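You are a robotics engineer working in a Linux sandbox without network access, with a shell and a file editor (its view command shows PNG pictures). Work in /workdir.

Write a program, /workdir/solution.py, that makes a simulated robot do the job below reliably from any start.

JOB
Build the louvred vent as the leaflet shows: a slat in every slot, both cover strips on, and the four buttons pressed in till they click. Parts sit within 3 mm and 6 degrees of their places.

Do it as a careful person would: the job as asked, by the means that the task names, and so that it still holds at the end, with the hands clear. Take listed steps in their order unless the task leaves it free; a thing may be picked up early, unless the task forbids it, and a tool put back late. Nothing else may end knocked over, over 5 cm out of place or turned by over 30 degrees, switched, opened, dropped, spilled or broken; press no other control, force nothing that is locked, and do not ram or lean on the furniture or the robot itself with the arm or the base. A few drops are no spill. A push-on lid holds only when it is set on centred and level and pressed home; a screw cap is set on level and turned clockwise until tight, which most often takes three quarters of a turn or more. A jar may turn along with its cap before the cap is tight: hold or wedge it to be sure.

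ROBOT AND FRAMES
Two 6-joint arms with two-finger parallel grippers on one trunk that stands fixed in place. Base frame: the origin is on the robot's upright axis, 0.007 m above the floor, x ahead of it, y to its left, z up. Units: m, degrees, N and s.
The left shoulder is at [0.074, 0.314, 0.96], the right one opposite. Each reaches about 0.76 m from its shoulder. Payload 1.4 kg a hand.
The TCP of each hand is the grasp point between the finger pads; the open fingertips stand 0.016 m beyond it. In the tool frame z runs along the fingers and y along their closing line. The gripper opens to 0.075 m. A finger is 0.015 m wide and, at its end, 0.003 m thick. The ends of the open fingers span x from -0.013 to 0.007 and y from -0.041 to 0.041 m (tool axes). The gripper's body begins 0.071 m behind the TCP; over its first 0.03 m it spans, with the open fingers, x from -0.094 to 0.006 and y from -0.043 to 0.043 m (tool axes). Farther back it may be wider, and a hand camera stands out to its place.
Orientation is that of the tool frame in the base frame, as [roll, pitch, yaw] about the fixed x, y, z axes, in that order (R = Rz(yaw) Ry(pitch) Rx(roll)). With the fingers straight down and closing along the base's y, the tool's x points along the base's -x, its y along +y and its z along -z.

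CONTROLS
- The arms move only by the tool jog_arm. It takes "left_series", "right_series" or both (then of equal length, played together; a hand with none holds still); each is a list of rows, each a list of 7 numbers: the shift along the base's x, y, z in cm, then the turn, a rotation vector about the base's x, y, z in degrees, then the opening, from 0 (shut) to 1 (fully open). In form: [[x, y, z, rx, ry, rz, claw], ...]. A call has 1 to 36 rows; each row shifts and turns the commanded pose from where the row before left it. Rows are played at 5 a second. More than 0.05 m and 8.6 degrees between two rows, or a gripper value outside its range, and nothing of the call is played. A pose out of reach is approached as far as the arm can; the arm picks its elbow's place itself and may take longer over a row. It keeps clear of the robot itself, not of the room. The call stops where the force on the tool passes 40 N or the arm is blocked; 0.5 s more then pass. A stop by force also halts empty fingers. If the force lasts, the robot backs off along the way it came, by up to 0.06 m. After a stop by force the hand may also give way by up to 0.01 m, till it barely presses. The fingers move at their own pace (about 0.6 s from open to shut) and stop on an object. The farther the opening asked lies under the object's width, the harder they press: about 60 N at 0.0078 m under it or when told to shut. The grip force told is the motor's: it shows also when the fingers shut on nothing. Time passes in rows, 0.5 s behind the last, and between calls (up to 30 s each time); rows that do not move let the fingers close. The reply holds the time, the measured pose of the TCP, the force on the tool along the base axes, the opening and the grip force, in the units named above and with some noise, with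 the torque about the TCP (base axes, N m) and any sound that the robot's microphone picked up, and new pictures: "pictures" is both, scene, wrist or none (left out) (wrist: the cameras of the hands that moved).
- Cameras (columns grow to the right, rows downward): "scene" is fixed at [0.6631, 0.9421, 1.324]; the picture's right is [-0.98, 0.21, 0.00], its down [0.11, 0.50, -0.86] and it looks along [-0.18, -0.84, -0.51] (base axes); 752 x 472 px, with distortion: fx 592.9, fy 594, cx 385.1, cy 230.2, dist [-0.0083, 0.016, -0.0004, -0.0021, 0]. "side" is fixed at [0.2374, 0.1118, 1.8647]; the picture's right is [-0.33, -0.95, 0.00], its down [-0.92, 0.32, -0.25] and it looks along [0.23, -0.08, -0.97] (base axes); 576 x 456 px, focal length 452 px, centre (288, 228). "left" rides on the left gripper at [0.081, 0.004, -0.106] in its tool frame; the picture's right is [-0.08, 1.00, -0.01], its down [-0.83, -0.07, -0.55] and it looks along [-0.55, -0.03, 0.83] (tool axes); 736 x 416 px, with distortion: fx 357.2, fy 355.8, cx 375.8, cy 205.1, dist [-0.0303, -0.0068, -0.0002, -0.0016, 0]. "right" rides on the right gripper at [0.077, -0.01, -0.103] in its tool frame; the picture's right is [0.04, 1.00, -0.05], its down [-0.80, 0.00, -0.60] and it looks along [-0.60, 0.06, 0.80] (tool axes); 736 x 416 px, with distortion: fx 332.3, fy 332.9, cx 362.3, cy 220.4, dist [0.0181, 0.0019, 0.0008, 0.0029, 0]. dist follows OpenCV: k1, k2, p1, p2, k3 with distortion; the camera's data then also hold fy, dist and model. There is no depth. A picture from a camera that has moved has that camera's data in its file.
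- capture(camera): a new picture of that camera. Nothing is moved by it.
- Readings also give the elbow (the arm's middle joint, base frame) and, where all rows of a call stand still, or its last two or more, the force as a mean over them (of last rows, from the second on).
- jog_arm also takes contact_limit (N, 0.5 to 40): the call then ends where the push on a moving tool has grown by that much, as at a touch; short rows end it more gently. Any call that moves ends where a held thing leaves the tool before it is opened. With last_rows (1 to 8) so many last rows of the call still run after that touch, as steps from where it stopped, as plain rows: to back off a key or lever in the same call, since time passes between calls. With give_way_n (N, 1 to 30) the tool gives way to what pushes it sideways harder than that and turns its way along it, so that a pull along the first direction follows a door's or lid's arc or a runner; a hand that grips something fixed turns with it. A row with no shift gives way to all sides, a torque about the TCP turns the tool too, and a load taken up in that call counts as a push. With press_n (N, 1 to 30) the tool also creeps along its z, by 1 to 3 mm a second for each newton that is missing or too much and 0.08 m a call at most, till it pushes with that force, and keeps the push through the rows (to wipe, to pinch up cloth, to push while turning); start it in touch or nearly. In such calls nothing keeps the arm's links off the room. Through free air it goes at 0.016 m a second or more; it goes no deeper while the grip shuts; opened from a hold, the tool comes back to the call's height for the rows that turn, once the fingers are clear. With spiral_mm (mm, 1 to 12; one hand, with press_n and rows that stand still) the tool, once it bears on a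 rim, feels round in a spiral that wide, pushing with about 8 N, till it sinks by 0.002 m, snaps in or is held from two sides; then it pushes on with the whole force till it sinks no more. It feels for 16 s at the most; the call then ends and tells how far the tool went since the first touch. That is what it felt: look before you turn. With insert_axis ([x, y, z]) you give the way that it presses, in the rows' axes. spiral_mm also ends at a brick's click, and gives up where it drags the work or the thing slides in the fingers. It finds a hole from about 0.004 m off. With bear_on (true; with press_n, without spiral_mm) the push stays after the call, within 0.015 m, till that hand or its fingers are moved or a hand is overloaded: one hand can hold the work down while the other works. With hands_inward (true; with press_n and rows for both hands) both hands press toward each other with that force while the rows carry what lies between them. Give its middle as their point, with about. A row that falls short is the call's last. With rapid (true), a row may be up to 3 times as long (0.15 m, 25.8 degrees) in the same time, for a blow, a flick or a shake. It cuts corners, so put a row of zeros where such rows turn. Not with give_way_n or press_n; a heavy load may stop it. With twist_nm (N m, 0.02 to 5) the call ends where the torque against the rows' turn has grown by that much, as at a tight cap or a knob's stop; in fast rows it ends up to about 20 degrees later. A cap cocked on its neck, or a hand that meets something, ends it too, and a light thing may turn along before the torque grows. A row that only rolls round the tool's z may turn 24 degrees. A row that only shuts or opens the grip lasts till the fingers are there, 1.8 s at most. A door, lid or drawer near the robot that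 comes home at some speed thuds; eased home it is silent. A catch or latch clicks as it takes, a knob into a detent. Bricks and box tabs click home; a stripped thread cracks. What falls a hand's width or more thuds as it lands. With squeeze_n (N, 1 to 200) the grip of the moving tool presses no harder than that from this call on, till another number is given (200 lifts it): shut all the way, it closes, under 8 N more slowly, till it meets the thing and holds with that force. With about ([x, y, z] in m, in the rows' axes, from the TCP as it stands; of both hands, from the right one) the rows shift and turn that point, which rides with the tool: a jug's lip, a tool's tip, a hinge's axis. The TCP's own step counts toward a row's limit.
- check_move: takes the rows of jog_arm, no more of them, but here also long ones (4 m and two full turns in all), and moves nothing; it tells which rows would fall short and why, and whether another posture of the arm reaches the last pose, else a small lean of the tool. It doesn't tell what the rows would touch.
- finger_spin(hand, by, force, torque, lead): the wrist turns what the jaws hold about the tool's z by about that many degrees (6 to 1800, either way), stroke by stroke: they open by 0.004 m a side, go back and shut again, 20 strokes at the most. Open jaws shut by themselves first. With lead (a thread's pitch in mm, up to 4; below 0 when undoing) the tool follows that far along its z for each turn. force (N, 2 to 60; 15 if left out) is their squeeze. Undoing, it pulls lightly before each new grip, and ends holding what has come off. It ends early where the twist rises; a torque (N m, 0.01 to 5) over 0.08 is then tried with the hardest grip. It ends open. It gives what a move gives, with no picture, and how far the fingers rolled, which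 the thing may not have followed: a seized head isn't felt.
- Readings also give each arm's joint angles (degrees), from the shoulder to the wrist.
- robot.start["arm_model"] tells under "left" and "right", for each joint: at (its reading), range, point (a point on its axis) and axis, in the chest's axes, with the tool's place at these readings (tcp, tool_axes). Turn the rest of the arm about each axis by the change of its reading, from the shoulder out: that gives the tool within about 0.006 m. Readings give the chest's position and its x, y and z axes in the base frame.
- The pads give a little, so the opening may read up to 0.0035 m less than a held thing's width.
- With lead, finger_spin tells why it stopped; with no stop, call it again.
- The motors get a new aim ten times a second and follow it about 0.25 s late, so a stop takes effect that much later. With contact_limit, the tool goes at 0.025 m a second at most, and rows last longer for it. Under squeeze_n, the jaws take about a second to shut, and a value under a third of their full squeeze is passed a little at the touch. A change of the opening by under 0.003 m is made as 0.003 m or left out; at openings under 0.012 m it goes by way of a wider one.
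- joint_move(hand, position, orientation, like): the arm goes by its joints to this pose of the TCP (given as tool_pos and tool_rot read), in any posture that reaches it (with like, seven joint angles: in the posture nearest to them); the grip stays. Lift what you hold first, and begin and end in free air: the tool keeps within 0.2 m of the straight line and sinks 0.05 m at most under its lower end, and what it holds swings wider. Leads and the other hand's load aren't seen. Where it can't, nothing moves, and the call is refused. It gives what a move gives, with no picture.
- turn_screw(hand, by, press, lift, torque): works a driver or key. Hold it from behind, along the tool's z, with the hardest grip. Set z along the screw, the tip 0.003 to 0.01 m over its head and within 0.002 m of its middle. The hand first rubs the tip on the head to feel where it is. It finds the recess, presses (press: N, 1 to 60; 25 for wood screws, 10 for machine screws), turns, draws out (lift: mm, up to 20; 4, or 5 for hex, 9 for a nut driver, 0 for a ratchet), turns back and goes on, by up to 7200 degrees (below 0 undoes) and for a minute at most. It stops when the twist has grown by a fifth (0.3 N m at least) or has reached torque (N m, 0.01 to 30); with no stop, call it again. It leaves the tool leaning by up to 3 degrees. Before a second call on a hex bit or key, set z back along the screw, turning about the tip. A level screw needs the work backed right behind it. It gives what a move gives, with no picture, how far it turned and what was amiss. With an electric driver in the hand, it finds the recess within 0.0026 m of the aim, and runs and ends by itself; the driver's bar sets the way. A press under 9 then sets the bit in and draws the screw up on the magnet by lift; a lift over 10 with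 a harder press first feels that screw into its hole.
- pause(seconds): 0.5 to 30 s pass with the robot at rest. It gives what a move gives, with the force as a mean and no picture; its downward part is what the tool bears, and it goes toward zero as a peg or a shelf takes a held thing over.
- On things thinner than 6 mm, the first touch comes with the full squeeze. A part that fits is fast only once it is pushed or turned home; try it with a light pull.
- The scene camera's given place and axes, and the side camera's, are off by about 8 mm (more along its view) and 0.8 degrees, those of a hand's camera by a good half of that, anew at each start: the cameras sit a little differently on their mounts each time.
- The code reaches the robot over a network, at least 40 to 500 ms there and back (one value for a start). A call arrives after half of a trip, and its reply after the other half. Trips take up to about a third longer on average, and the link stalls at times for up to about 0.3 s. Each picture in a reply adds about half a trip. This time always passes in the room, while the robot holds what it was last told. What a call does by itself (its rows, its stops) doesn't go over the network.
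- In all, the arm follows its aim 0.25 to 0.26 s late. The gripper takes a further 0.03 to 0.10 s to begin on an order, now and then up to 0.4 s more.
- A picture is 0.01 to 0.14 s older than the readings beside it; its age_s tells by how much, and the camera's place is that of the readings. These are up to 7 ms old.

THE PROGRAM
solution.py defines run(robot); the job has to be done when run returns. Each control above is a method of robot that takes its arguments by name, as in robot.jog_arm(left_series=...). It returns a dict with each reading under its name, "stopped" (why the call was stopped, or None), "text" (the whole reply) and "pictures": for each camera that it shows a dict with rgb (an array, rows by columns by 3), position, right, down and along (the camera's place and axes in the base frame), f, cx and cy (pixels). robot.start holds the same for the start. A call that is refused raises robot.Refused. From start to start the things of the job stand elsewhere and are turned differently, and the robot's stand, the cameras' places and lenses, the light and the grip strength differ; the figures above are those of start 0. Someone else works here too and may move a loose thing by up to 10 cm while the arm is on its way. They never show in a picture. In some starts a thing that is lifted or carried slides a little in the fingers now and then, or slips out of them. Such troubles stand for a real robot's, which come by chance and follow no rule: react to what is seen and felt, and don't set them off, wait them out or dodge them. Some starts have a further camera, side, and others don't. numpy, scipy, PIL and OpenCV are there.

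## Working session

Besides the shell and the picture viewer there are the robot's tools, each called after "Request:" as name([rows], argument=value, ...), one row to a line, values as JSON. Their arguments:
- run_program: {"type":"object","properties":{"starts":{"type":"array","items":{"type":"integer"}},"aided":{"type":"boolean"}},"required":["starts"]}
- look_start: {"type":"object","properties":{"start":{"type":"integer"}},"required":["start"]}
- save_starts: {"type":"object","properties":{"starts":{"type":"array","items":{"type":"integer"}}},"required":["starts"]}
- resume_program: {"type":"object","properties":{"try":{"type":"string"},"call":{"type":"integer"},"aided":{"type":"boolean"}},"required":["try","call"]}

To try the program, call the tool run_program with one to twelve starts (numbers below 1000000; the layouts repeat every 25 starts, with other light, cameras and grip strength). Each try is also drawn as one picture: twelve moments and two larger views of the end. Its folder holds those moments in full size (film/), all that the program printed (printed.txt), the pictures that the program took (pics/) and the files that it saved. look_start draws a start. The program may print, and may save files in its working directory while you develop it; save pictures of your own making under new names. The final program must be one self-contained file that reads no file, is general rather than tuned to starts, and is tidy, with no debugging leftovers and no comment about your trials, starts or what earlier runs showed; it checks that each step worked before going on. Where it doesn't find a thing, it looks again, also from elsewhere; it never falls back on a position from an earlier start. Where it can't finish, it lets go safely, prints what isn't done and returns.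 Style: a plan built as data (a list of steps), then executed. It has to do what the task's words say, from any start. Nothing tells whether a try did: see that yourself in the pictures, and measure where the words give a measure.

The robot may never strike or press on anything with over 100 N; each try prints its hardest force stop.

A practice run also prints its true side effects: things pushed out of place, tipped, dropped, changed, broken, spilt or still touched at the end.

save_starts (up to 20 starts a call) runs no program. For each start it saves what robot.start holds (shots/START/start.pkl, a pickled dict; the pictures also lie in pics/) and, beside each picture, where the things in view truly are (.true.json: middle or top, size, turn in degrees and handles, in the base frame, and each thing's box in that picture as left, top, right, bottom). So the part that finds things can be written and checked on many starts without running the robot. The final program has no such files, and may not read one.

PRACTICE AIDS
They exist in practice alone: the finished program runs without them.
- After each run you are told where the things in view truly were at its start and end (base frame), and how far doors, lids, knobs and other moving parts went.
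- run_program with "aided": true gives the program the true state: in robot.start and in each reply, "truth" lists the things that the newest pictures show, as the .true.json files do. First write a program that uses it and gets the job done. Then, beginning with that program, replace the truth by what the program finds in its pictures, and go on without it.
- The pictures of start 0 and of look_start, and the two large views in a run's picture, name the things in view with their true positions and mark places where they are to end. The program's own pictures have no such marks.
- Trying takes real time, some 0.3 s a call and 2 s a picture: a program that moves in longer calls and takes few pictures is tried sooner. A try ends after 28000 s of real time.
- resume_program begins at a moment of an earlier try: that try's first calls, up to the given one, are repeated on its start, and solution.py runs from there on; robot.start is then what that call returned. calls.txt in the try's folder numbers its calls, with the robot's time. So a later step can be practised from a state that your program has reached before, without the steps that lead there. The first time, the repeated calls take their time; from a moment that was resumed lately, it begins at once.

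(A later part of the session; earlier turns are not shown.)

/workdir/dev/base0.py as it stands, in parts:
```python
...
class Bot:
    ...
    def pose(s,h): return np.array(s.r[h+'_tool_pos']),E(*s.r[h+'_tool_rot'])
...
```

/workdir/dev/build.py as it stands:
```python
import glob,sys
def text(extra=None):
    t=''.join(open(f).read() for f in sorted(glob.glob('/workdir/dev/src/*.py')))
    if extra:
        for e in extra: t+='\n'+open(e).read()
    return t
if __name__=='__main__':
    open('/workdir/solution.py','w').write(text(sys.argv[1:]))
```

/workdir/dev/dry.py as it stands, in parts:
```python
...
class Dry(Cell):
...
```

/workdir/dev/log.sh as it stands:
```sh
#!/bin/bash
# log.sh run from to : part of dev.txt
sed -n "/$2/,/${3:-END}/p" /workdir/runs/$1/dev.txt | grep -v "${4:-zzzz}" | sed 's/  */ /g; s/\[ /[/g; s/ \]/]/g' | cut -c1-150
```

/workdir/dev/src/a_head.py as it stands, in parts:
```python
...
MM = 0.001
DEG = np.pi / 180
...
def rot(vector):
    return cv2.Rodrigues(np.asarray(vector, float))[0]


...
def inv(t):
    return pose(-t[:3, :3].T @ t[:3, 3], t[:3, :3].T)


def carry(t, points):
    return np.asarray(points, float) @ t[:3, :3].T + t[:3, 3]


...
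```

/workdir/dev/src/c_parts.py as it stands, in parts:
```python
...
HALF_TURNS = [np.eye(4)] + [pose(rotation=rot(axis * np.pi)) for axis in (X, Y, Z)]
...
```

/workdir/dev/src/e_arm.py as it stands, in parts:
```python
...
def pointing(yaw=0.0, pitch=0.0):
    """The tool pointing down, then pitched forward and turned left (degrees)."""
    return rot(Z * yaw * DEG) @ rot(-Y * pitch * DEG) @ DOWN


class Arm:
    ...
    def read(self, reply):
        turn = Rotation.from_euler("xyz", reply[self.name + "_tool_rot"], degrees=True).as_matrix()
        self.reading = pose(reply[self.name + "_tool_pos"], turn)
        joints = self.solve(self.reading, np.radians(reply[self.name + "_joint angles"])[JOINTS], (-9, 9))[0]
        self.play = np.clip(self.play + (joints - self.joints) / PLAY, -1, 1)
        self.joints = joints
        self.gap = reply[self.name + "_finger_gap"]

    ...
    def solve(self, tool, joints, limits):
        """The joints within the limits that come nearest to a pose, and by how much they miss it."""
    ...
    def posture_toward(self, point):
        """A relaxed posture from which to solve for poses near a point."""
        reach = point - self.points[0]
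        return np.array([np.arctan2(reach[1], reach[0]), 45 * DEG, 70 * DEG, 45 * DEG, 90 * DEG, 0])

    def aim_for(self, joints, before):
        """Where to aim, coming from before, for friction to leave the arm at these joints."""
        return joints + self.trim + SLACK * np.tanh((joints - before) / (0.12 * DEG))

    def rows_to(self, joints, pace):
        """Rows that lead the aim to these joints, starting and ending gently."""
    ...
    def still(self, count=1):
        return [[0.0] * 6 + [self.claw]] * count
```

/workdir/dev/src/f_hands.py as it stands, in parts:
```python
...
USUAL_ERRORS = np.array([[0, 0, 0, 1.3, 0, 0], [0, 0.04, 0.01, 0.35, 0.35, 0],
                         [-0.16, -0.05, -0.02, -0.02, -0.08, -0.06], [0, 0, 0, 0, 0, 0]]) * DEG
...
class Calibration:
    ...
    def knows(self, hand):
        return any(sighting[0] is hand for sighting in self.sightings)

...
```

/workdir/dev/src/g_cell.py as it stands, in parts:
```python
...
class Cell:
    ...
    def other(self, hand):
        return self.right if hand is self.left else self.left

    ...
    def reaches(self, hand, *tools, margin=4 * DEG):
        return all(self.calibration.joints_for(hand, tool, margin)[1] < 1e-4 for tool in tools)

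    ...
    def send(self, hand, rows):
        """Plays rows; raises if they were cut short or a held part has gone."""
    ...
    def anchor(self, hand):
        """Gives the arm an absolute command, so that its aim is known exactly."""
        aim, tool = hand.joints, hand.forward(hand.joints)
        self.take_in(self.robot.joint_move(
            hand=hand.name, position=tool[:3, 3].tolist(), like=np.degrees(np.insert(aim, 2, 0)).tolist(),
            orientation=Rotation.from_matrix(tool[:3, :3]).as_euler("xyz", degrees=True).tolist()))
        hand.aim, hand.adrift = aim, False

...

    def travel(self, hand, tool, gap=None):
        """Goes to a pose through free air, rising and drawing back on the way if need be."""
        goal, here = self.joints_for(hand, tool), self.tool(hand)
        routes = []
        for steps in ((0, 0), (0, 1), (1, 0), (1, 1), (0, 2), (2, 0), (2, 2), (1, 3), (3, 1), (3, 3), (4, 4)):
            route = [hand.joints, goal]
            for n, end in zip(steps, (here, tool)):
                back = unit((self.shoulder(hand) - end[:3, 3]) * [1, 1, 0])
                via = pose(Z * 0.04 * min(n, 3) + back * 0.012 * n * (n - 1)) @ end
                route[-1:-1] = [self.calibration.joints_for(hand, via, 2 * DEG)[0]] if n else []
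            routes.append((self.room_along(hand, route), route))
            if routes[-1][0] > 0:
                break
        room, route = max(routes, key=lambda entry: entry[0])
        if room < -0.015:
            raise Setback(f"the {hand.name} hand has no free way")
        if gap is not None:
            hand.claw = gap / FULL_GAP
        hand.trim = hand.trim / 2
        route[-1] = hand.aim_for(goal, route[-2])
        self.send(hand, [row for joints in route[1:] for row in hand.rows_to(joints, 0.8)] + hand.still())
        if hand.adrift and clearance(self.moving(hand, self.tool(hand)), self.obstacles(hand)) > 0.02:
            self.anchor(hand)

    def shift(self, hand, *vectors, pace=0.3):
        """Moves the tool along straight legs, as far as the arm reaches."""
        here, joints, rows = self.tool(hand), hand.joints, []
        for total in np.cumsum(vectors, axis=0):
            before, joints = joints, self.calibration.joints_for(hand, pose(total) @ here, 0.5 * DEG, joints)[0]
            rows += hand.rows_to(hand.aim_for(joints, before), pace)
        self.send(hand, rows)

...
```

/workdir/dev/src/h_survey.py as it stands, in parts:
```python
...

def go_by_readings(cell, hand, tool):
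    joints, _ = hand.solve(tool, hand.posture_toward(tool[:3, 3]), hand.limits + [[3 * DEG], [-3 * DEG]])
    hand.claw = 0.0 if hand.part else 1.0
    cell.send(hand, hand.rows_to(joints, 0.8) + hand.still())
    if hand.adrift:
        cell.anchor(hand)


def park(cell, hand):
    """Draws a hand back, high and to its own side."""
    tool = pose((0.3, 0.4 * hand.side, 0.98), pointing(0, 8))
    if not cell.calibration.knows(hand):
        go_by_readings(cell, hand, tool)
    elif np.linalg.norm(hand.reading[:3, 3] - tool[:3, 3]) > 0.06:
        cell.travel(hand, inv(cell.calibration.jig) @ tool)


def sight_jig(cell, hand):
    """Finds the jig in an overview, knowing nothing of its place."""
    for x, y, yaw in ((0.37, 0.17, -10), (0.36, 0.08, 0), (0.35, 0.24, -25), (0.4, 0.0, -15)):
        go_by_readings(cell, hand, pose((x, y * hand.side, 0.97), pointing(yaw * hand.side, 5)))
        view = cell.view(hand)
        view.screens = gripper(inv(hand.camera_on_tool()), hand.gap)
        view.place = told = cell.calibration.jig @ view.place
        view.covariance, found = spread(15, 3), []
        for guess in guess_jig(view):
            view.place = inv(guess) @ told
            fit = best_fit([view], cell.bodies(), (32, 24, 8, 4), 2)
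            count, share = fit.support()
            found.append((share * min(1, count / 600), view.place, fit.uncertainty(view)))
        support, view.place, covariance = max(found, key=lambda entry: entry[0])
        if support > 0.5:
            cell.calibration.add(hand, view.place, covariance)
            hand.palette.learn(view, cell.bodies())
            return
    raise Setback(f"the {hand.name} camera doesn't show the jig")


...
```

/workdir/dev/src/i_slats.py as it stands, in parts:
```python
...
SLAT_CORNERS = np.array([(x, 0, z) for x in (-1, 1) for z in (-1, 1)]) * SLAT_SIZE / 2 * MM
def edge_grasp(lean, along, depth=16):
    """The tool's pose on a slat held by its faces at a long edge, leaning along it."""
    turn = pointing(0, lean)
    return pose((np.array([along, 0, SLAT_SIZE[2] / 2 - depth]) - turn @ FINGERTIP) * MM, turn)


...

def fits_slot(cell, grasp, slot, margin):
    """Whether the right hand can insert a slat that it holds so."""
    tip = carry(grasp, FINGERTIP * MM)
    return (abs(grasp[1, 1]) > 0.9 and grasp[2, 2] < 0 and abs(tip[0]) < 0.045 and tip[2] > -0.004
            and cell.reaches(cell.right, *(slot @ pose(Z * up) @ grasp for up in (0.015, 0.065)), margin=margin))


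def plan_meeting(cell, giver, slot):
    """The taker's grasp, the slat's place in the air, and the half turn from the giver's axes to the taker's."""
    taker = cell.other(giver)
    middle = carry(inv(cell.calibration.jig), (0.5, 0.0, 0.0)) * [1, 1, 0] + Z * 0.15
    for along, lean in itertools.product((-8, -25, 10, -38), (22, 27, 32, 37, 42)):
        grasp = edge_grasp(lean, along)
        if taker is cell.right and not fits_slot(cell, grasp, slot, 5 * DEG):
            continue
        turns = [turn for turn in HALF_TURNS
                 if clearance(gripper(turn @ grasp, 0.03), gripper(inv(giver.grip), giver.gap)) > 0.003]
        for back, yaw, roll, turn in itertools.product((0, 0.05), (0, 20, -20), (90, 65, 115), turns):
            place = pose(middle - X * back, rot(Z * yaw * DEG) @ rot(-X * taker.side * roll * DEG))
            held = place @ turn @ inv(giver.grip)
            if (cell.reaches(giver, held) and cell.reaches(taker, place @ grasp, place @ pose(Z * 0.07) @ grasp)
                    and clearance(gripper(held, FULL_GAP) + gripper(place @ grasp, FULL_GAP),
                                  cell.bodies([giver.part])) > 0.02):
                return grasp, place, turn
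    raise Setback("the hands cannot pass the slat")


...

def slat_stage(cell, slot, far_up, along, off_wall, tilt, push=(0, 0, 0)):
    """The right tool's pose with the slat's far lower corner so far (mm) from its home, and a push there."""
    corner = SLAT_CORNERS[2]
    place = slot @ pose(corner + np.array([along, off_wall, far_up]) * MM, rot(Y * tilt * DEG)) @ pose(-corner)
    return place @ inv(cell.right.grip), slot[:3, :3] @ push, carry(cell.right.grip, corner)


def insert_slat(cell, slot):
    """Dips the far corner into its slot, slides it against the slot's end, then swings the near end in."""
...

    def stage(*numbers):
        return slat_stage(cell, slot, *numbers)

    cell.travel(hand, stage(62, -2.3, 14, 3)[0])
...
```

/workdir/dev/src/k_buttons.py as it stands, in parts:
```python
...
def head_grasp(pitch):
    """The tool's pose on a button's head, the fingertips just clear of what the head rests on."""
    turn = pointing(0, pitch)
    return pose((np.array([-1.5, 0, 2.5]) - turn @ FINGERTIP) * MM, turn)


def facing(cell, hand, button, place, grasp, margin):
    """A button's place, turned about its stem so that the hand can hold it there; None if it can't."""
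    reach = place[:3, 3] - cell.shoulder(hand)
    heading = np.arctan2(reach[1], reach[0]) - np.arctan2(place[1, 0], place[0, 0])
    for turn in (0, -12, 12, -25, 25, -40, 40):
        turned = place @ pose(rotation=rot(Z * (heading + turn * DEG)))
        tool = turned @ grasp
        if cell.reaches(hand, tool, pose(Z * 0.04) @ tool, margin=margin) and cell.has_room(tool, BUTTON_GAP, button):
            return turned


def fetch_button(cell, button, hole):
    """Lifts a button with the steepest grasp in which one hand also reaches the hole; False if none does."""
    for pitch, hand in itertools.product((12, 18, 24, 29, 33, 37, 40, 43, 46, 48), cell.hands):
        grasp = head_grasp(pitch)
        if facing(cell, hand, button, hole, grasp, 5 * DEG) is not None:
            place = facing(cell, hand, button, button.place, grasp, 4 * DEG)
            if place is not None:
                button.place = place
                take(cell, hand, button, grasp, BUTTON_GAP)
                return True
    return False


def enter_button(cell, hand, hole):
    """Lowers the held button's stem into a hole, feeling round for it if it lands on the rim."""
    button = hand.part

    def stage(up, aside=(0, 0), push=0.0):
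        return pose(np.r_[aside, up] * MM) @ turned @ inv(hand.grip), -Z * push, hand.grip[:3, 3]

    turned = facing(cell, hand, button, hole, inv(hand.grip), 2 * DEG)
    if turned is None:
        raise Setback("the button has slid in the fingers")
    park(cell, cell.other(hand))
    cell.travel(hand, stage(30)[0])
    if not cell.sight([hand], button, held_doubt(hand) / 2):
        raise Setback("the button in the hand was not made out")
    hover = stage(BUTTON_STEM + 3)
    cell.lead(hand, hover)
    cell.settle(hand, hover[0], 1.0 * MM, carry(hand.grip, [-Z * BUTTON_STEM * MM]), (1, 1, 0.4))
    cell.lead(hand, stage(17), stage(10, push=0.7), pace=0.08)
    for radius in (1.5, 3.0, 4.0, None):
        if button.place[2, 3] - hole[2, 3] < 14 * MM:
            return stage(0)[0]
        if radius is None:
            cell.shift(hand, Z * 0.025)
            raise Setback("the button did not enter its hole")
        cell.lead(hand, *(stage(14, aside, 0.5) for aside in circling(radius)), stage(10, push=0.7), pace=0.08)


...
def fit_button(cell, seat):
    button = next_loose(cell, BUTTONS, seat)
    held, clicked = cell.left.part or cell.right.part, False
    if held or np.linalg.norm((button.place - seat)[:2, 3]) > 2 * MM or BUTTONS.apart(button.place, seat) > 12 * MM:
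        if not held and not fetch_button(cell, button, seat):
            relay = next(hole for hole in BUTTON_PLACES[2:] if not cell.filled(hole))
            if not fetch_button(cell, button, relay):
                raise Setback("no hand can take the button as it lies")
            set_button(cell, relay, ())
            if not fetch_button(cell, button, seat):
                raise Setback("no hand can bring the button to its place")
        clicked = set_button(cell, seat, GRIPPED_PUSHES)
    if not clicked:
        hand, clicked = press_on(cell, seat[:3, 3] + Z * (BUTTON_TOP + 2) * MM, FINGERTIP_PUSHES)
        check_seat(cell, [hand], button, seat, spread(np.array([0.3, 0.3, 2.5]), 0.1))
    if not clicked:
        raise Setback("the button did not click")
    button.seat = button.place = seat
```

```bash
cd /workdir && cat > /tmp/d2.py <<'E'
import sys
__name__='x'
exec(open('/workdir/dev/dry.py').read())
c=Dry(9);cell=c
for h in c.hands: h.errors=USUAL_ERRORS.copy()
giver,taker=c.left,c.right
def ease(h,t):
    q,m=h.solve(t,h.posture_toward(t[:3,3]),h.limits)
    return -m*1000 if m>1e-4 else np.degrees(min((q-h.limits[0]).min(),(h.limits[1]-q).min()))
gg=edge_grasp(22,-20);grasp=edge_grasp(22,-8)
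res=[]
for x,y,z,yaw,roll,pit in itertools.product((.46,.5,.54,.58,.62),(-.04,0,.04,.08),(.9,.95,1.0),(-10,0,10),(80,90,100),(-15,0,15)):
    place = pose((x,y,z), rot(Y*pit*DEG)@rot(Z * yaw * DEG) @ rot(-X * taker.side * roll * DEG));held = place @ HALF_TURNS[1] @ gg
    res.append((min(ease(giver,held),ease(taker,place@grasp),ease(taker,place@pose(Z*.07)@grasp)),x,y,z,yaw,roll,pit))
res.sort(reverse=True)
for r in res[:12]: print(np.round(r,2))
print()
for r in [r for r in res if r[4:]==(0,90,0) and r[3]<1 and r[2] in (0,.04)]: print(np.round(r,2))
E
python3 /tmp/d2.py | sed 's/array//g; s/  */ /g'
```

```text
[28. 0.54 0.04 1. 0. 90. 0. ]
[27.97 0.58 0.04 0.95 0. 90. 0. ]
[27.97 0.58 0.04 1. 0. 90. 0. ]
[27.36 0.62 0.04 0.9 0. 90. 0. ]
[27.36 0.62 0.04 0.95 0. 90. 0. ]
[27.36 0.62 0.04 1. 0. 90. 0. ]
[27.22 0.5 0.04 1. 0. 90. 0. ]
[ 27.15 0.62 0.04 1. 0. 90. -15. ]
[ 26.8 0.54 -0.04 1. -10. 90. 0. ]
[ 25.56 0.58 -0.04 1. -10. 90. 0. ]
[25.18 0.5 0. 1. 0. 90. 0. ]
[24.72 0.54 0. 1. 0. 90. 0. ]

[27.97 0.58 0.04 0.95 0. 90. 0. ]
[27.36 0.62 0.04 0.9 0. 90. 0. ]
[27.36 0.62 0.04 0.95 0. 90. 0. ]
[24.72 0.54 0. 0.95 0. 90. 0. ]
[24.33 0.58 0. 0.95 0. 90. 0. ]
[24.33 0.58 0. 0.9 0. 90. 0. ]
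[24.22 0.58 0.04 0.9 0. 90. 0. ]
[24.01 0.62 0. 0.9 0. 90. 0. ]
[24.01 0.62 0. 0.95 0. 90. 0. ]
[23.94 0.54 0.04 0.95 0. 90. 0. ]
[18.9 0.5 0. 0.95 0. 90. 0. ]
[18.1 0.54 0. 0.9 0. 90. 0. ]
[17.69 0.5 0.04 0.95 0. 90. 0. ]
[16.65 0.54 0.04 0.9 0. 90. 0. ]
[12.85 0.46 0. 0.95 0. 90. 0. ]
[11.74 0.46 0.04 0.95 0. 90. 0. ]
[10.87 0.5 0. 0.9 0. 90. 0. ]
[ 9.44 0.5 0.04 0.9 0. 90. 0. ]
[ 3.66 0.46 0. 0.9 0. 90. 0. ]
[ 2.3 0.46 0.04 0.9 0. 90. 0. ]
```

```bash
cd /workdir && cat > dev/ed.py <<'E'
def sub(p,a,b,n=1):
    p='/workdir/dev/'+p if not p.startswith('/') else p
    s=open(p).read();assert a in s,(p,a);assert n==0 or s.count(a)==n,(p,s.count(a));open(p,'w').write(s.replace(a,b))
E
python3 - <<'E'
exec(open('/workdir/dev/ed.py').read())
sub('src/i_slats.py','(0.5, 0.0, 0.0)) * [1, 1, 0] + Z * 0.15','(0.53, 0.02, 0.75)) * [1, 1, 0] + Z * 0.18')
sub('src/i_slats.py','for back, yaw, roll, turn in itertools.product((0, 0.05), (0, 20, -20), (90, 65, 115), turns):','for ahead, yaw, roll, turn in itertools.product((0, 0.05), (0, 20, -20), (90, 65, 115), turns):')
sub('src/i_slats.py','pose(middle - X * back,','pose(middle + (X + Z) * ahead,')
sub('src/k_buttons.py','''    for pitch, hand in itertools.product((12, 18, 24, 29, 33, 37, 40, 43, 46, 48), cell.hands):
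        grasp = head_grasp(pitch)
        if facing(cell, hand, button, hole, grasp, 5 * DEG) is not None:
''','''    for margin, pitch, hand in itertools.product(margins, (12, 18, 24, 29, 33, 37, 40, 43, 46, 48), cell.hands):
        grasp = head_grasp(pitch)
        if facing(cell, hand, button, hole, grasp, margin * DEG) is not None:
''')
sub('src/k_buttons.py','def fetch_button(cell, button, hole):','def fetch_button(cell, button, hole, margins=(22, 14, 8, 4)):')
sub('src/k_buttons.py','if not held and not fetch_button(cell, button, seat):','if not held and not fetch_button(cell, button, seat, (22, 14)):')
sub('src/k_buttons.py','turned = facing(cell, hand, button, hole, inv(hand.grip), 2 * DEG)','turned = facing(cell, hand, button, hole, inv(hand.grip), 0.0)')
sub('src/k_buttons.py','pose(Z * 0.04) @ tool, margin=margin)','pose(Z * 0.03) @ tool, margin=margin)')
E
(python3 dev/dry.py 0 12 > /tmp/dry_a.txt 2>&1 &) ; (python3 dev/dry.py 13 24 > /tmp/dry_b.txt 2>&1 &); sleep 570; cat /tmp/dry_a.txt /tmp/dry_b.txt
```

```text
0 ok [] sim 647 cpu 70 worst -6 slat 7 insert_slat ('l', 7, -117, 38) []
1 ok [] sim 631 cpu 51 worst 7 button 2 enter_button ('r', 28, -40, 40) []
2 ok [] sim 602 cpu 43 worst 4 button 1 enter_button ('r', 16, -35, 21) []
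3 ok [] sim 631 cpu 53 worst 7 button 2 enter_button ('r', 28, -40, 40) []
4 ok [] sim 631 cpu 49 worst 5 button 1 enter_button ('r', 16, -40, 40) []
5 ok [] sim 625 cpu 46 worst 5 button 3 enter_button ('r', 16, -40, 39) []
6 ok [] sim 625 cpu 44 worst 4 button 1 enter_button ('r', 16, -70, 41) []
7 ok [] sim 627 cpu 45 worst 5 button 1 enter_button ('r', 20, -39, 30) []
8 ok [] sim 632 cpu 48 worst 7 button 2 enter_button ('r', 16, -39, 39) []
9 ok [] sim 626 cpu 48 worst 5 button 3 enter_button ('r', 20, -33, 28) []
10 ok [] sim 605 cpu 43 worst 7 button 2 enter_button ('r', 12, -32, 18) []
13 ok [] sim 623 cpu 46 worst 7 button 1 enter_button ('r', 16, -40, 39) []
14 ok [] sim 630 cpu 45 worst 7 cover strip 1 lay_strip ('r', 12, -38, 40) []
15 ok [] sim 629 cpu 45 worst 7 button 1 enter_button ('r', 16, -38, 33) []
16 ok [] sim 631 cpu 45 worst 7 button 1 enter_button ('r', 12, -40, 39) []
17 ok [] sim 638 cpu 53 worst 4 button 1 enter_button ('l', 16, -97, 39) []
18 ok [] sim 600 cpu 43 worst 4 button 1 enter_button ('r', 12, -41, 39) []
19 ok [] sim 634 cpu 47 worst 4 button 1 enter_button ('r', 12, -71, 41) []
slat 7: the slat has slid in the fingers
20 ok [] sim 683 cpu 55 worst 7 button 2 enter_button ('r', 28, -68, 32) ['slat 6 insert_slat miss 1.7', 'slat 6 insert_slat miss 0.8', 'slat 6 insert_slat miss 3.1']
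21 ok [] sim 637 cpu 45 worst 5 button 3 enter_button ('r', 12, -68, 41) []
22 ok [] sim 609 cpu 43 worst 4 button 1 enter_button ('r', 7, -38, 34) []
23 ok [] sim 595 cpu 43 worst 4 button 1 enter_button ('r', 16, -34, 27) []
24 ok [] sim 633 cpu 50 worst 7 button 2 enter_button ('r', 24, -36, 32) []
```

```bash
cd /workdir && python3 - <<'E'
exec(open('/workdir/dev/ed.py').read())
sub('src/i_slats.py','''    for along, lean in itertools.product((-8, -25, 10, -38), (22, 27, 32, 37, 42)):
        grasp = edge_grasp(lean, along)
        if taker is cell.right and not fits_slot(cell, grasp, slot, 5 * DEG):''','''    for along, margin, lean in itertools.product((-8, -25, 10, -38), (20, 12, 5), (22, 27, 32, 37, 42)):
        grasp = edge_grasp(lean, along)
        if taker is cell.right and not fits_slot(cell, grasp, slot, margin * DEG):''')
sub('src/g_cell.py','''    def travel(self, hand, tool, gap=None):
        """Goes to a pose through free air, rising and drawing back on the way if need be."""
        goal, here''','''    def best_route(self, hand, tool):
        """The room on a way to a pose that rises and draws back as far as needed, and that way's postures."""
        goal, here''')
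sub('src/g_cell.py','''        room, route = max(routes, key=lambda entry: entry[0])
        if room < -0.015:''','''        return max(routes, key=lambda entry: entry[0])

    def travel(self, hand, tool, gap=None, may_ask_way=True):
        """Goes to a pose through free air; if the other hand is in the way, that one is parked first."""
        room, route = self.best_route(hand, tool)
        if room < -0.003 and may_ask_way:
            self.park(self.other(hand), may_ask_way=False)
            room, route = self.best_route(hand, tool)
        if room < -0.015:''')
sub('src/g_cell.py','''        route[-1] = hand.aim_for(goal, route[-2])
''','''        route[-1] = hand.aim_for(route[-1], route[-2])
''')
sub('src/g_cell.py','''    def shift(self, hand, *vectors''','''    def go_by_readings(self, hand, tool):
        """Goes straight to a pose in the base frame; for high poses, while the jig's place isn't known."""
        joints, _ = hand.solve(tool, hand.posture_toward(tool[:3, 3]), hand.limits + [[3 * DEG], [-3 * DEG]])
        hand.claw = 1.0
        self.send(hand, hand.rows_to(joints, 0.8) + hand.still())
        if hand.adrift:
            self.anchor(hand)

    def park(self, hand, may_ask_way=True):
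        """Draws a hand back, high and to its own side."""
        tool = pose((0.3, 0.4 * hand.side, 0.98), pointing(0, 8))
        if not self.calibration.knows(hand):
            self.go_by_readings(hand, tool)
        elif np.linalg.norm(hand.reading[:3, 3] - tool[:3, 3]) > 0.06:
            self.travel(hand, inv(self.calibration.jig) @ tool, may_ask_way=may_ask_way)

    def shift(self, hand, *vectors''')
import re
s=open('dev/src/h_survey.py').read()
a=s.index('def go_by_readings');b=s.index('def sight_jig')
s=(s[:a]+s[b:]).replace('go_by_readings(cell, hand','cell.go_by_readings(hand')
open('dev/src/h_survey.py','w').write(s)
import glob
for f in glob.glob('dev/src/*.py'):
    s=open(f).read();open(f,'w').write(s.replace('park(cell, ','cell.park('))
E
(python3 dev/dry.py 0 0 > /tmp/dry_a.txt 2>&1 &) ; python3 dev/dry.py 20 20; sleep 5; cat /tmp/dry_a.txt; echo 'dict()' > dev/cfg.txt; python3 dev/build.py dev/hook.py
```

```text
20 ok [] sim 629 cpu 73 worst 6 cover strip 1 lay_strip ('r', 28, -66, 33) ['slat 6 insert_slat miss 1.7', 'slat 6 insert_slat miss 0.8', 'slat 6 insert_slat miss 3.1']
11 ok [] sim 629 cpu 51 worst 5 button 1 enter_button ('r', 28, -37, 27) []
```

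```bash
cd /workdir && pkill -f dry.py; python3 - <<'E'
exec(open('/workdir/dev/ed.py').read())
sub('src/i_slats.py','''def slat_stage(cell, slot, far_up, along, off_wall, tilt, push=(0, 0, 0)):
    """The right tool's pose with the slat's far lower corner so far (mm) from its home, and a push there."""
    corner = SLAT_CORNERS[2]
    place = slot @ pose(corner + np.array([along, off_wall, far_up]) * MM, rot(Y * tilt * DEG)) @ pose(-corner)
    return place @ inv(cell.right.grip), slot[:3, :3] @ push, carry(cell.right.grip, corner)


''','')
sub('src/i_slats.py','''    def stage(*numbers):
        return slat_stage(cell, slot, *numbers)
''','''    def stage(far_up, along, off_wall, tilt, push=(0, 0, 0)):
        place = slat_stage(slot, far_up, along, off_wall, tilt)
        return place @ inv(hand.grip), slot[:3, :3] @ push, carry(hand.grip, SLAT_CORNERS[2])
''')
sub('src/i_slats.py','''def fits_slot(cell''','''def slat_stage(slot, far_up, along, off_wall, tilt):
    """A slat's pose with its far lower corner so far (mm) from its home, and its near end raised by tilt."""
    corner = SLAT_CORNERS[2]
    return slot @ pose(corner + np.array([along, off_wall, far_up]) * MM, rot(Y * tilt * DEG)) @ pose(-corner)


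def fits_slot(cell''')
sub('src/i_slats.py','''    return (abs(grasp[1, 1]) > 0.9 and grasp[2, 2] < 0 and abs(tip[0]) < 0.045 and tip[2] > -0.004
            and cell.reaches(cell.right, *(slot @ pose(Z * up) @ grasp for up in (0.015, 0.065)), margin=margin))''','''    tools = [slat_stage(slot, *stage) @ grasp for stage in ((54, 0, 7, 3), (18, 0, 0, 0))]
    return (abs(grasp[1, 1]) > 0.9 and grasp[2, 2] < 0 and abs(tip[0]) < 0.045 and tip[2] > -0.004
            and cell.reaches(cell.right, *tools, margin=margin))''')
E
(python3 dev/dry.py 0 0 > /tmp/dry_a.txt 2>&1 &) ; python3 dev/dry.py 20 20; sleep 8; cat /tmp/dry_a.txt; echo 'dict()' > dev/cfg.txt; python3 dev/build.py dev/hook.py
```

```text
20 ok [] sim 630 cpu 49 worst 6 cover strip 1 lay_strip ('r', 28, -66, 33) []
```

Request:
run_program(starts=[0,1,3,4], aided=true)

```text
start 0: the program ran to its end; ended at 745 s after 321 calls; force stops 0; side effects: louvre button3 is still touched; picture: runs/015_start0/film.png
truly, at the start (base frame, m): louvre slat middle [0.496, 0.471, 0.77], turned 96.0 degrees; louvre slat middle [0.5, 0.439, 0.77], turned 96.0 degrees; louvre slat middle [0.503, 0.407, 0.77], turned 96.0 degrees; louvre slat middle [0.507, 0.375, 0.77], turned 96.0 degrees; louvre slat middle [0.51, 0.343, 0.77], turned 96.0 degrees; louvre slat middle [0.514, 0.312, 0.77], turned 96.0 degrees; louvre slat middle [0.517, 0.28, 0.77], turned 96.0 degrees; cover strip middle [0.562, -0.108, 0.756], turned -170.0 degrees; cover strip middle [0.554, -0.192, 0.756], turned -170.0 degrees; beech button middle [0.491, -0.26, 0.762], turned 94.0 degrees; beech button middle [0.54, -0.255, 0.762], turned -25.0 degrees; beech button middle [0.59, -0.249, 0.762], turned -38.0 degrees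; beech button middle [0.64, -0.244, 0.762], turned -54.0 degrees
truly, at the end (base frame, m): louvre slat middle [0.527, 0.194, 0.765], turned -84.0 degrees; louvre slat middle [0.53, 0.162, 0.765], turned -84.0 degrees; louvre slat middle [0.534, 0.131, 0.765], turned -84.0 degrees; louvre slat middle [0.537, 0.099, 0.765], turned -84.0 degrees; louvre slat middle [0.541, 0.067, 0.765], turned -84.0 degrees; louvre slat middle [0.544, 0.035, 0.765], turned -84.0 degrees; louvre slat middle [0.548, 0.003, 0.765], turned -84.0 degrees; cover strip middle [0.619, 0.108, 0.79], turned 96.0 degrees; cover strip middle [0.456, 0.09, 0.79], turned -84.0 degrees; beech button middle [0.491, -0.26, 0.762], turned 94.0 degrees; beech button middle [0.54, -0.255, 0.762], turned -25.0 degrees; beech button middle [0.59, -0.249, 0.762], turned -38.0 degrees; beech button middle [0.449, 0.214, 0.838], turned 0.0 degrees; louvre frame middle [0.538, 0.099, 0.768], turned -84.0 degrees; louvre jig board middle [0.527, 0.098, 0.744], turned -84.0 degrees
slat 1: the slat is not home
button 1: the button did not enter its hole
button 1: the button has slid in the fingers
button 1: the button has slid in the fingers
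button 1: the button has slid in the fingers
LEFT ['button 1', 'button 2', 'button 3', 'button 4', 'clear the hands']

start 1: the program ran to its end; ended at 760 s after 347 calls; force stops 0; side effects: none; picture: runs/015_start1/film.png
truly, at the start (base frame, m): louvre slat middle [0.519, 0.424, 0.778], turned 97.0 degrees; louvre slat middle [0.523, 0.392, 0.778], turned 97.0 degrees; louvre slat middle [0.527, 0.36, 0.778], turned 97.0 degrees; louvre slat middle [0.53, 0.329, 0.778], turned 97.0 degrees; louvre slat middle [0.534, 0.297, 0.778], turned 97.0 degrees; louvre slat middle [0.538, 0.265, 0.778], turned 97.0 degrees; louvre slat middle [0.541, 0.233, 0.778], turned -83.0 degrees; cover strip middle [0.583, -0.149, 0.764], turned -170.0 degrees; cover strip middle [0.584, -0.238, 0.764], turned -178.0 degrees; beech button middle [0.518, -0.307, 0.77], turned -171.0 degrees; beech button middle [0.567, -0.301, 0.77], turned -170.0 degrees; beech button middle [0.617, -0.296, 0.77], turned 24.0 degrees; beech button middle [0.667, -0.29, 0.77], turned 36.0 degrees
truly, at the end (base frame, m): louvre slat middle [0.552, 0.148, 0.773], turned -83.0 degrees; louvre slat middle [0.555, 0.116, 0.773], turned -83.0 degrees; louvre slat middle [0.559, 0.084, 0.773], turned -83.0 degrees; louvre slat middle [0.562, 0.052, 0.773], turned -83.0 degrees; louvre slat middle [0.566, 0.021, 0.773], turned -83.0 degrees; louvre slat middle [0.57, -0.011, 0.773], turned -83.0 degrees; louvre slat middle [0.574, -0.043, 0.773], turned 97.0 degrees; cover strip middle [0.644, 0.062, 0.798], turned -83.0 degrees; cover strip middle [0.481, 0.043, 0.798], turned -83.0 degrees; beech button middle [0.518, -0.307, 0.77], turned -171.0 degrees;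 beech button middle [0.567, -0.301, 0.77], turned -170.0 degrees; beech button middle [0.617, -0.296, 0.77], turned 24.0 degrees; beech button middle [0.667, -0.29, 0.77], turned 36.0 degrees; louvre frame middle [0.562, 0.053, 0.776], turned -83.0 degrees; louvre jig board middle [0.552, 0.051, 0.752], turned -83.0 degrees; green t-shirt middle [0.711, 0.07, 0.694], its own corners (two of the hem, then the upper outer ends) [[0.375, -0.22, 0.693], [0.318, 0.275, 0.693], [0.851, 0.45, 0.693], [0.934, -0.269, 0.693]], the middle of its top edge [1.022, 0.105, 0.693], 100% lying open
cover strip 1: the strip is not home
cover strip 2: a strip slipped out of the right hand
cover strip 2: the strip is not home
cover strip 2: the strip is not home
cover strip 2: the strip is not home
LEFT ['cover strip 2', 'button 1', 'button 2', 'button 3', 'button 4', 'clear the hands']

start 3: the program ran to its end; ended at 812 s after 364 calls; force stops 0; side effects: none; picture: runs/015_start3/film.png
truly, at the start (base frame, m): louvre slat middle [0.538, 0.421, 0.782], turned 95.0 degrees; louvre slat middle [0.541, 0.389, 0.782], turned 95.0 degrees; louvre slat middle [0.543, 0.357, 0.782], turned 95.0 degrees; louvre slat middle [0.546, 0.325, 0.782], turned 95.0 degrees; louvre slat middle [0.548, 0.293, 0.782], turned 95.0 degrees; louvre slat middle [0.551, 0.262, 0.782], turned 95.0 degrees; louvre slat middle [0.553, 0.23, 0.782], turned 95.0 degrees; cover strip middle [0.589, -0.136, 0.768], turned -178.0 degrees; cover strip middle [0.567, -0.207, 0.768], turned -174.0 degrees; beech button middle [0.511, -0.309, 0.774], turned -23.0 degrees; beech button middle [0.56, -0.305, 0.774], turned 89.0 degrees; beech button middle [0.61, -0.302, 0.774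], turned 57.0 degrees; beech button middle [0.66, -0.298, 0.774], turned 18.0 degrees
truly, at the end (base frame, m): louvre slat middle [0.56, 0.144, 0.777], turned -85.0 degrees; louvre slat middle [0.563, 0.112, 0.777], turned -85.0 degrees; louvre slat middle [0.566, 0.08, 0.777], turned -85.0 degrees; louvre slat middle [0.568, 0.048, 0.777], turned -85.0 degrees; louvre slat middle [0.571, 0.016, 0.777], turned -85.0 degrees; louvre slat middle [0.573, -0.016, 0.777], turned -85.0 degrees; louvre slat middle [0.576, -0.047, 0.777], turned -85.0 degrees; cover strip middle [0.634, 0.048, 0.806], turned -86.0 degrees; cover strip middle [0.567, -0.207, 0.768], turned -174.0 degrees; beech button middle [0.511, -0.309, 0.774], turned -23.0 degrees; beech button middle [0.56, -0.305, 0.774], turned 89.0 degrees; beech button middle [0.61, -0.302, 0.774], turned 57.0 degrees; beech button middle [0.66, -0.298, 0.774], turned 18.0 degrees; louvre frame middle [0.568, 0.048, 0.78], turned -85.0 degrees; louvre jig board middle [0.558, 0.047, 0.756], turned -85.0 degrees; green t-shirt middle [0.717, 0.06, 0.698], its own corners (two of the hem, then the upper outer ends) [[0.371, -0.217, 0.698], [0.332, 0.279, 0.698], [0.871, 0.435, 0.697], [0.927, -0.287, 0.697]], the middle of its top edge [1.029, 0.085, 0.698], 100% lying open
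slat 1: the slat has slid in the fingers
slat 1: the slat is not home
cover strip 1: the strip did not go over its pins
cover strip 1: the strip is not home
cover strip 1: the strip is not home
cover strip 1: the strip is not home
LEFT ['cover strip 1', 'cover strip 2', 'button 1', 'button 2', 'button 3', 'button 4', 'clear the hands']

start 4: the program ran to its end; ended at 521 s after 242 calls; force stops 0; side effects: none; picture: runs/015_start4/film.png
truly, at the start (base frame, m): louvre slat middle [0.565, 0.384, 0.775], turned 88.0 degrees; louvre slat middle [0.564, 0.352, 0.775], turned 88.0 degrees; louvre slat middle [0.563, 0.32, 0.775], turned 88.0 degrees; louvre slat middle [0.562, 0.288, 0.775], turned 88.0 degrees; louvre slat middle [0.561, 0.256, 0.775], turned 88.0 degrees; louvre slat middle [0.56, 0.224, 0.775], turned 88.0 degrees; louvre slat middle [0.559, 0.192, 0.775], turned 88.0 degrees; cover strip middle [0.514, -0.187, 0.761], turned -168.0 degrees; cover strip middle [0.545, -0.266, 0.761], turned -177.0 degrees; beech button middle [0.458, -0.339, 0.767], turned -58.0 degrees; beech button middle [0.508, -0.341, 0.767], turned 73.0 degrees; beech button middle [0.558, -0.342, 0.767], turned -1.0 degrees; beech button middle [0.608, -0.344, 0.767], turned -94.0 degrees
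truly, at the end (base frame, m): louvre slat middle [0.556, 0.106, 0.77], turned -92.0 degrees; louvre slat middle [0.556, 0.074, 0.77], turned -92.0 degrees; louvre slat middle [0.555, 0.042, 0.77], turned -92.0 degrees; louvre slat middle [0.554, 0.01, 0.77], turned -92.0 degrees; louvre slat middle [0.552, -0.022, 0.77], turned -92.0 degrees; louvre slat middle [0.552, -0.054, 0.77], turned -92.0 degrees; louvre slat middle [0.551, -0.086, 0.77], turned -92.0 degrees; cover strip middle [0.631, 0.007, 0.801], turned -91.0 degrees; cover strip middle [0.545, -0.266, 0.761], turned -177.0 degrees; beech button middle [0.458, -0.339, 0.767], turned -58.0 degrees; beech button middle [0.508, -0.341, 0.767], turned 73.0 degrees; beech button middle [0.558, -0.342, 0.767], turned -1.0 degrees; beech button middle [0.608, -0.344, 0.767], turned -94.0 degrees; louvre frame middle [0.554, 0.01, 0.773], turned -92.0 degrees; louvre jig board middle [0.543, 0.01, 0.749], turned -92.0 degrees; louvre leaflet middle [0.883, -0.029, 0.86], turned -109.0 degrees
cover strip 1: the strip is not home
cover strip 1: no hand can bring the strip to its place
cover strip 1: no hand can bring the strip to its place
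cover strip 1: no hand can bring the strip to its place
LEFT ['cover strip 1', 'cover strip 2', 'button 1', 'button 2', 'button 3', 'button 4', 'clear the hands']
```

```bash
cd /workdir && dev/log.sh 015_start0 "STEP 2 " "STEP 3 " ; echo; dev/log.sh 015_start0 "STEP 9 " END
```

```text
[34 68s] STEP 2 slat 1 ck 3
[36 75s] look 14 left 1776 0.64 [-0.32 -0.45 -0.28 0.04 0.08 0.02]
[36 75s] slat [(127, 0.82)] moved [0.16 -0.87 -0.64 -1.71 0.01 -0.] sd [0.89 0.13 1.03]
[37 79s] lead l take err [-1.4 -0.4 0.3 0.3 0. -0.1] gap 24.5
[38 80s] grip left True 6.1
[42 97s] lead r hand_over err [0.7 -2.2 -0.1 0. 0.3 0.1] gap 60.1
[44 97s] look 15 left 1013 0.69 [0.11 -0.02 -0.86 -0.16 -0.15 0.46]
[44 97s] look 15 right 812 0.54 [1.36 0.1 0.56 0.22 -0.73 -0.42]
[44 97s] slat [(91, 0.59), (96, 0.57)] moved [0.79 1.12 -2.38 -1.05 -0.48 0.82] sd [1.01 1.03 0.19]
[45 101s] lead r hand_over err [-0.6 0.2 0.1 -0.1 0.4 0.] gap 29.9
[46 102s] grip right True 6.1
[52 116s] look 16 left 962 0.71 [0.94 0.19 0.05 0.22 -0.21 0.06]
[52 116s] look 16 right 1230 0.65 [0.22 -0.39 -0.55 -0.16 -0.37 -0.17]
[52 116s] slat [(98, 0.83), (125, 0.65)] moved [1.03 -0.73 0.04 -0.74 1.15 -0.15] sd [0.25 0.18 0.17]
[53 119s] lead r insert_slat err [-1. -0.6 -1.8 -0.2 0.4 0.] gap 6.1
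[54 120s] lead r settle err [-0.6 0.1 -1.9 -0.1 0.2 0.] gap 6.1
[55 121s] lead r settle err [0. 0.1 -0.2 -0. 0. -0.] gap 6.1
[56 128s] lead r insert_slat err [0.4 -2.5 2.4 0.5 -0.1 -0.2] gap 6.1
[61 133s] look 17 left 1096 0.75 [0.07 0.09 -0.06 0.12 -0.17 0.05]
[61 133s] look 17 right 1156 0.65 [-0.28 -0.91 -1. -0.01 -0.27 -0.2]
[61 133s] slat [(78, 0.78), (118, 0.63)] moved [-0.05 0.45 3.39 -0.34 1.48 -0.01] sd [0.41 0.15 0.19]
[61 133s] TROUBLE Setback('the slat is not home')
[61 133s] STEP 2 slat 1 ck 4
[64 142s] look 18 right 1945 0.68 [-2.71 -0.08 0.18 -0.05 0.16 -0.02]
[65 145s] lead r press_on err [0. -0.9 -1. 0.4 0.1 -0.2] gap 0.0
[66 146s] lead r push_down err [-3.2 -1.5 -3.9 -0.3 0.6 0.] gap 0.0
[67 148s] lead r push_down err [-4.6 -3.5 -5.2 -0.9 1. -0.1] gap 0.0
[68 150s] lead r push_down err [2.6 0.4 1.6 -0. -0.6 -0.1] gap 0.0
[71 154s] look 19 right 1873 0.69 [-3.3 -1.1 0.38 -0.09 0.26 -0.22]
[71 154s] slat [(107, 0.55)] moved [-0. 0.01 1.72 0.48 0.16 0.02] sd [0.5 0.64 1.28]
[71 154s] STEP 3 slat 2 ck 5

[250 578s] STEP 9 cover strip 1 ck 11
[253 592s] look 44 left 1670 0.66 [0.1 1.07 0.13 0.14 -0.08 0.01]
[253 592s] strip [(179, 0.81)] moved [0. 0.11 -0.29 0.09 -0.03 0.07] sd [0.5 0.19 0.37]
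[254 594s] lead l take err [0.5 2. -4. 0.3 0.4 0.2] gap 42.8
[255 596s] lead l settle err [-0.4 2. -4. 0.3 0.2 -0.1] gap 42.8
[256 597s] lead l settle err [1.2 -1.2 3.6 -0.3 -0.1 0.] gap 42.8
[257 598s] lead l settle err [0.9 -0.9 2.6 -0.2 -0. -0.] gap 42.8
[258 599s] lead l settle err [-0.1 -0. -0.1 -0.1 0.1 0.1] gap 42.8
[259 600s] grip left True 28.8
[264 621s] look 45 left 722 0.63 [-0.1 1.99 0.24 -0.08 -0.1 0.29]
[264 621s] look 45 right 1425 0.51 [-2.39 -0.22 -0.92 -0.09 0.46 -0.05]
[264 621s] strip [(112, 0.74), (253, 0.64)] moved [-0.99 -2.59 0.03 -0.06 -0.17 0.3] sd [0.2 0.27 0.17]
[265 624s] lead l lay_strip err [-0.9 2. -2.4 0.6 0.3 0.3] gap 28.8
[266 625s] lead l settle err [2.9 1.1 2.7 0.4 -0.5 0.2] gap 28.8
[267 626s] lead l settle err [-1.2 1. -3.1 0.3 0.3 0.1] gap 28.8
[268 627s] lead l settle err [1.5 0.3 3.6 0.2 -0.1 0.] gap 28.8
[269 628s] lead l settle err [1.6 0.2 3.2 0.2 -0.2 0.] gap 28.8
[270 629s] lead l settle err [1.6 0.2 3.2 0.2 -0.2 0.] gap 28.8
[271 630s] lead l settle err [-0.8 0.5 -2.6 0.2 0.3 0.1] gap 28.8
[272 634s] lead l lay_strip err [0.6 0.5 -0.2 0.1 -0.2 0.1] gap 28.8
[277 638s] look 46 left 782 0.62 [0.04 -0.5 0.61 -0.12 -0.04 -0.02]
[277 638s] look 46 right 1298 0.49 [-1.64 -0.19 -0.66 -0.04 0.37 -0.01]
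[277 638s] strip [(161, 0.75), (256, 0.68)] moved [0.43 -0.13 0.72 -0.08 0.22 -0.03] sd [0.22 0.27 0.22]
[277 638s] STEP 10 cover strip 2 ck 12
[279 643s] look 47 right 1397 0.66 [-0.82 1.35 -0.07 -0.05 0.12 0.1]
[279 643s] strip [(167, 0.83)] moved [0.27 0.27 -0.3 -0.06 0.01 0.11] sd [0.59 0.14 0.51]
[280 646s] lead r take err [0.4 -0.2 -0.5 -0.1 -0.3 0.] gap 42.8
[281 648s] grip right True 29.2
[287 666s] look 48 left 1151 0.74 [-0.19 -0.4 -0.31 -0.05 -0.16 0.12]
[287 666s] look 48 right 1438 0.56 [1.93 0.68 -0.4 0.42 -0.28 -0.06]
[287 666s] strip [(185, 0.72), (145, 0.64)] moved [1.78 1.73 -0.13 0.5 -0.05 -0.38] sd [0.17 0.3 0.19]
[288 669s] lead r lay_strip err [0.5 -1.9 -3.6 -0.1 0.2 -0.1] gap 29.2
[289 670s] lead r settle err [1. -1. 2.6 -0. 0. -0.2] gap 29.2
[290 672s] lead r settle err [-1. -1.5 -3.5 -0.2 0.3 0.1] gap 29.2
[291 673s] lead r settle err [-0.8 -1.4 -2.5 -0.2 0.3 0.1] gap 29.2
[292 674s] lead r settle err [-0.8 -1.4 -2.7 -0.2 0.2 0.] gap 29.2
[293 675s] lead r settle err [0.4 0. 1.1 -0. -0.1 0.1] gap 29.2
[294 678s] lead r lay_strip err [0.5 0. 5.6 0.2 -0.3 -0.] gap 29.2
[295 681s] lead r lay_strip err [-0. 0.5 6.1 0.1 -0.3 0.] gap 29.2
[296 685s] lead r lay_strip err [0.7 1.3 6.7 0.2 -0.5 -0.] gap 29.2
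[297 689s] lead r lay_strip err [-1. 0.4 0.8 -0.1 0.2 -0.] gap 29.2
[302 694s] look 49 left 1135 0.74 [0.02 -0.32 -0.01 -0.05 -0.08 0.1]
[302 694s] look 49 right 1602 0.59 [1.19 -0.53 0.02 0.33 -0.2 -0.11]
[302 694s] strip [(221, 0.64), (162, 0.57)] moved [-0.01 -0.24 0.35 0.06 -0.33 0.19] sd [0.17 0.26 0.23]
[302 694s] STEP 11 button 1 ck 13
[304 701s] look 50 right 501 0.8 [-0.88 1.89 -0.29 -0.04 0. 0.09]
[304 701s] button [(34, 0.79)] moved [-0.93 -0.04 -0.06 -0. -0.09 0.] sd [1.12 0.24 0.74]
[305 705s] lead r take err [2. 1.3 2.5 -0.2 -0.2 0.1] gap 29.9
[306 706s] lead r settle err [1.3 -1. 1. 0. -0.4 -0.2] gap 29.9
[307 707s] lead r settle err [-0.1 -0.8 0.4 -0.1 0.1 -0.1] gap 29.9
[308 708s] grip right True 14.4
[312 720s] look 51 right 1150 0.62 [3.41 -0.75 0.87 0.08 0.09 -0.04]
[312 720s] button [(31, 0.63)] moved [1.39 -2.68 1.76 -0.47 0.29 -0.01] sd [0.98 1.17 0.66]
[313 722s] lead r enter_button err [1. -0.6 -2.3 -0.1 0. -0.] gap 14.4
[314 722s] lead r settle err [0. -1. 2.9 -0.3 0.2 -0.] gap 14.4
[315 724s] lead r settle err [-0. -1.2 -1.8 -0.2 0.1 -0.] gap 14.4
[316 725s] lead r settle err [0.8 -0.1 2.2 0.1 -0.1 -0.] gap 14.4
[317 729s] lead r enter_button err [3. 2.3 8.6 1. -1. 0.] gap 14.4
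[318 732s] lead r enter_button err [3.2 2.4 9.8 0.9 -1. 0.1] gap 14.4
[319 738s] lead r enter_button err [2.4 2.4 10.3 0.6 -0.7 0.2] gap 14.4
[320 743s] lead r enter_button err [3.4 3.8 10.5 1. -1. 0.2] gap 14.4
[321 745s] TROUBLE Setback('the button did not enter its hole')
[321 745s] STEP 11 button 1 ck 14
[321 745s] TROUBLE Setback('the button has slid in the fingers')
[321 745s] STEP 11 button 1 ck 15
[321 745s] TROUBLE Setback('the button has slid in the fingers')
[321 745s] STEP 11 button 1 ck 16
[321 745s] TROUBLE Setback('the button has slid in the fingers')
[321 745s] LEFT ['button 1', 'button 2', 'button 3', 'button 4', 'clear the hands']
[321 745s] END cpu 91.21377891099999
```

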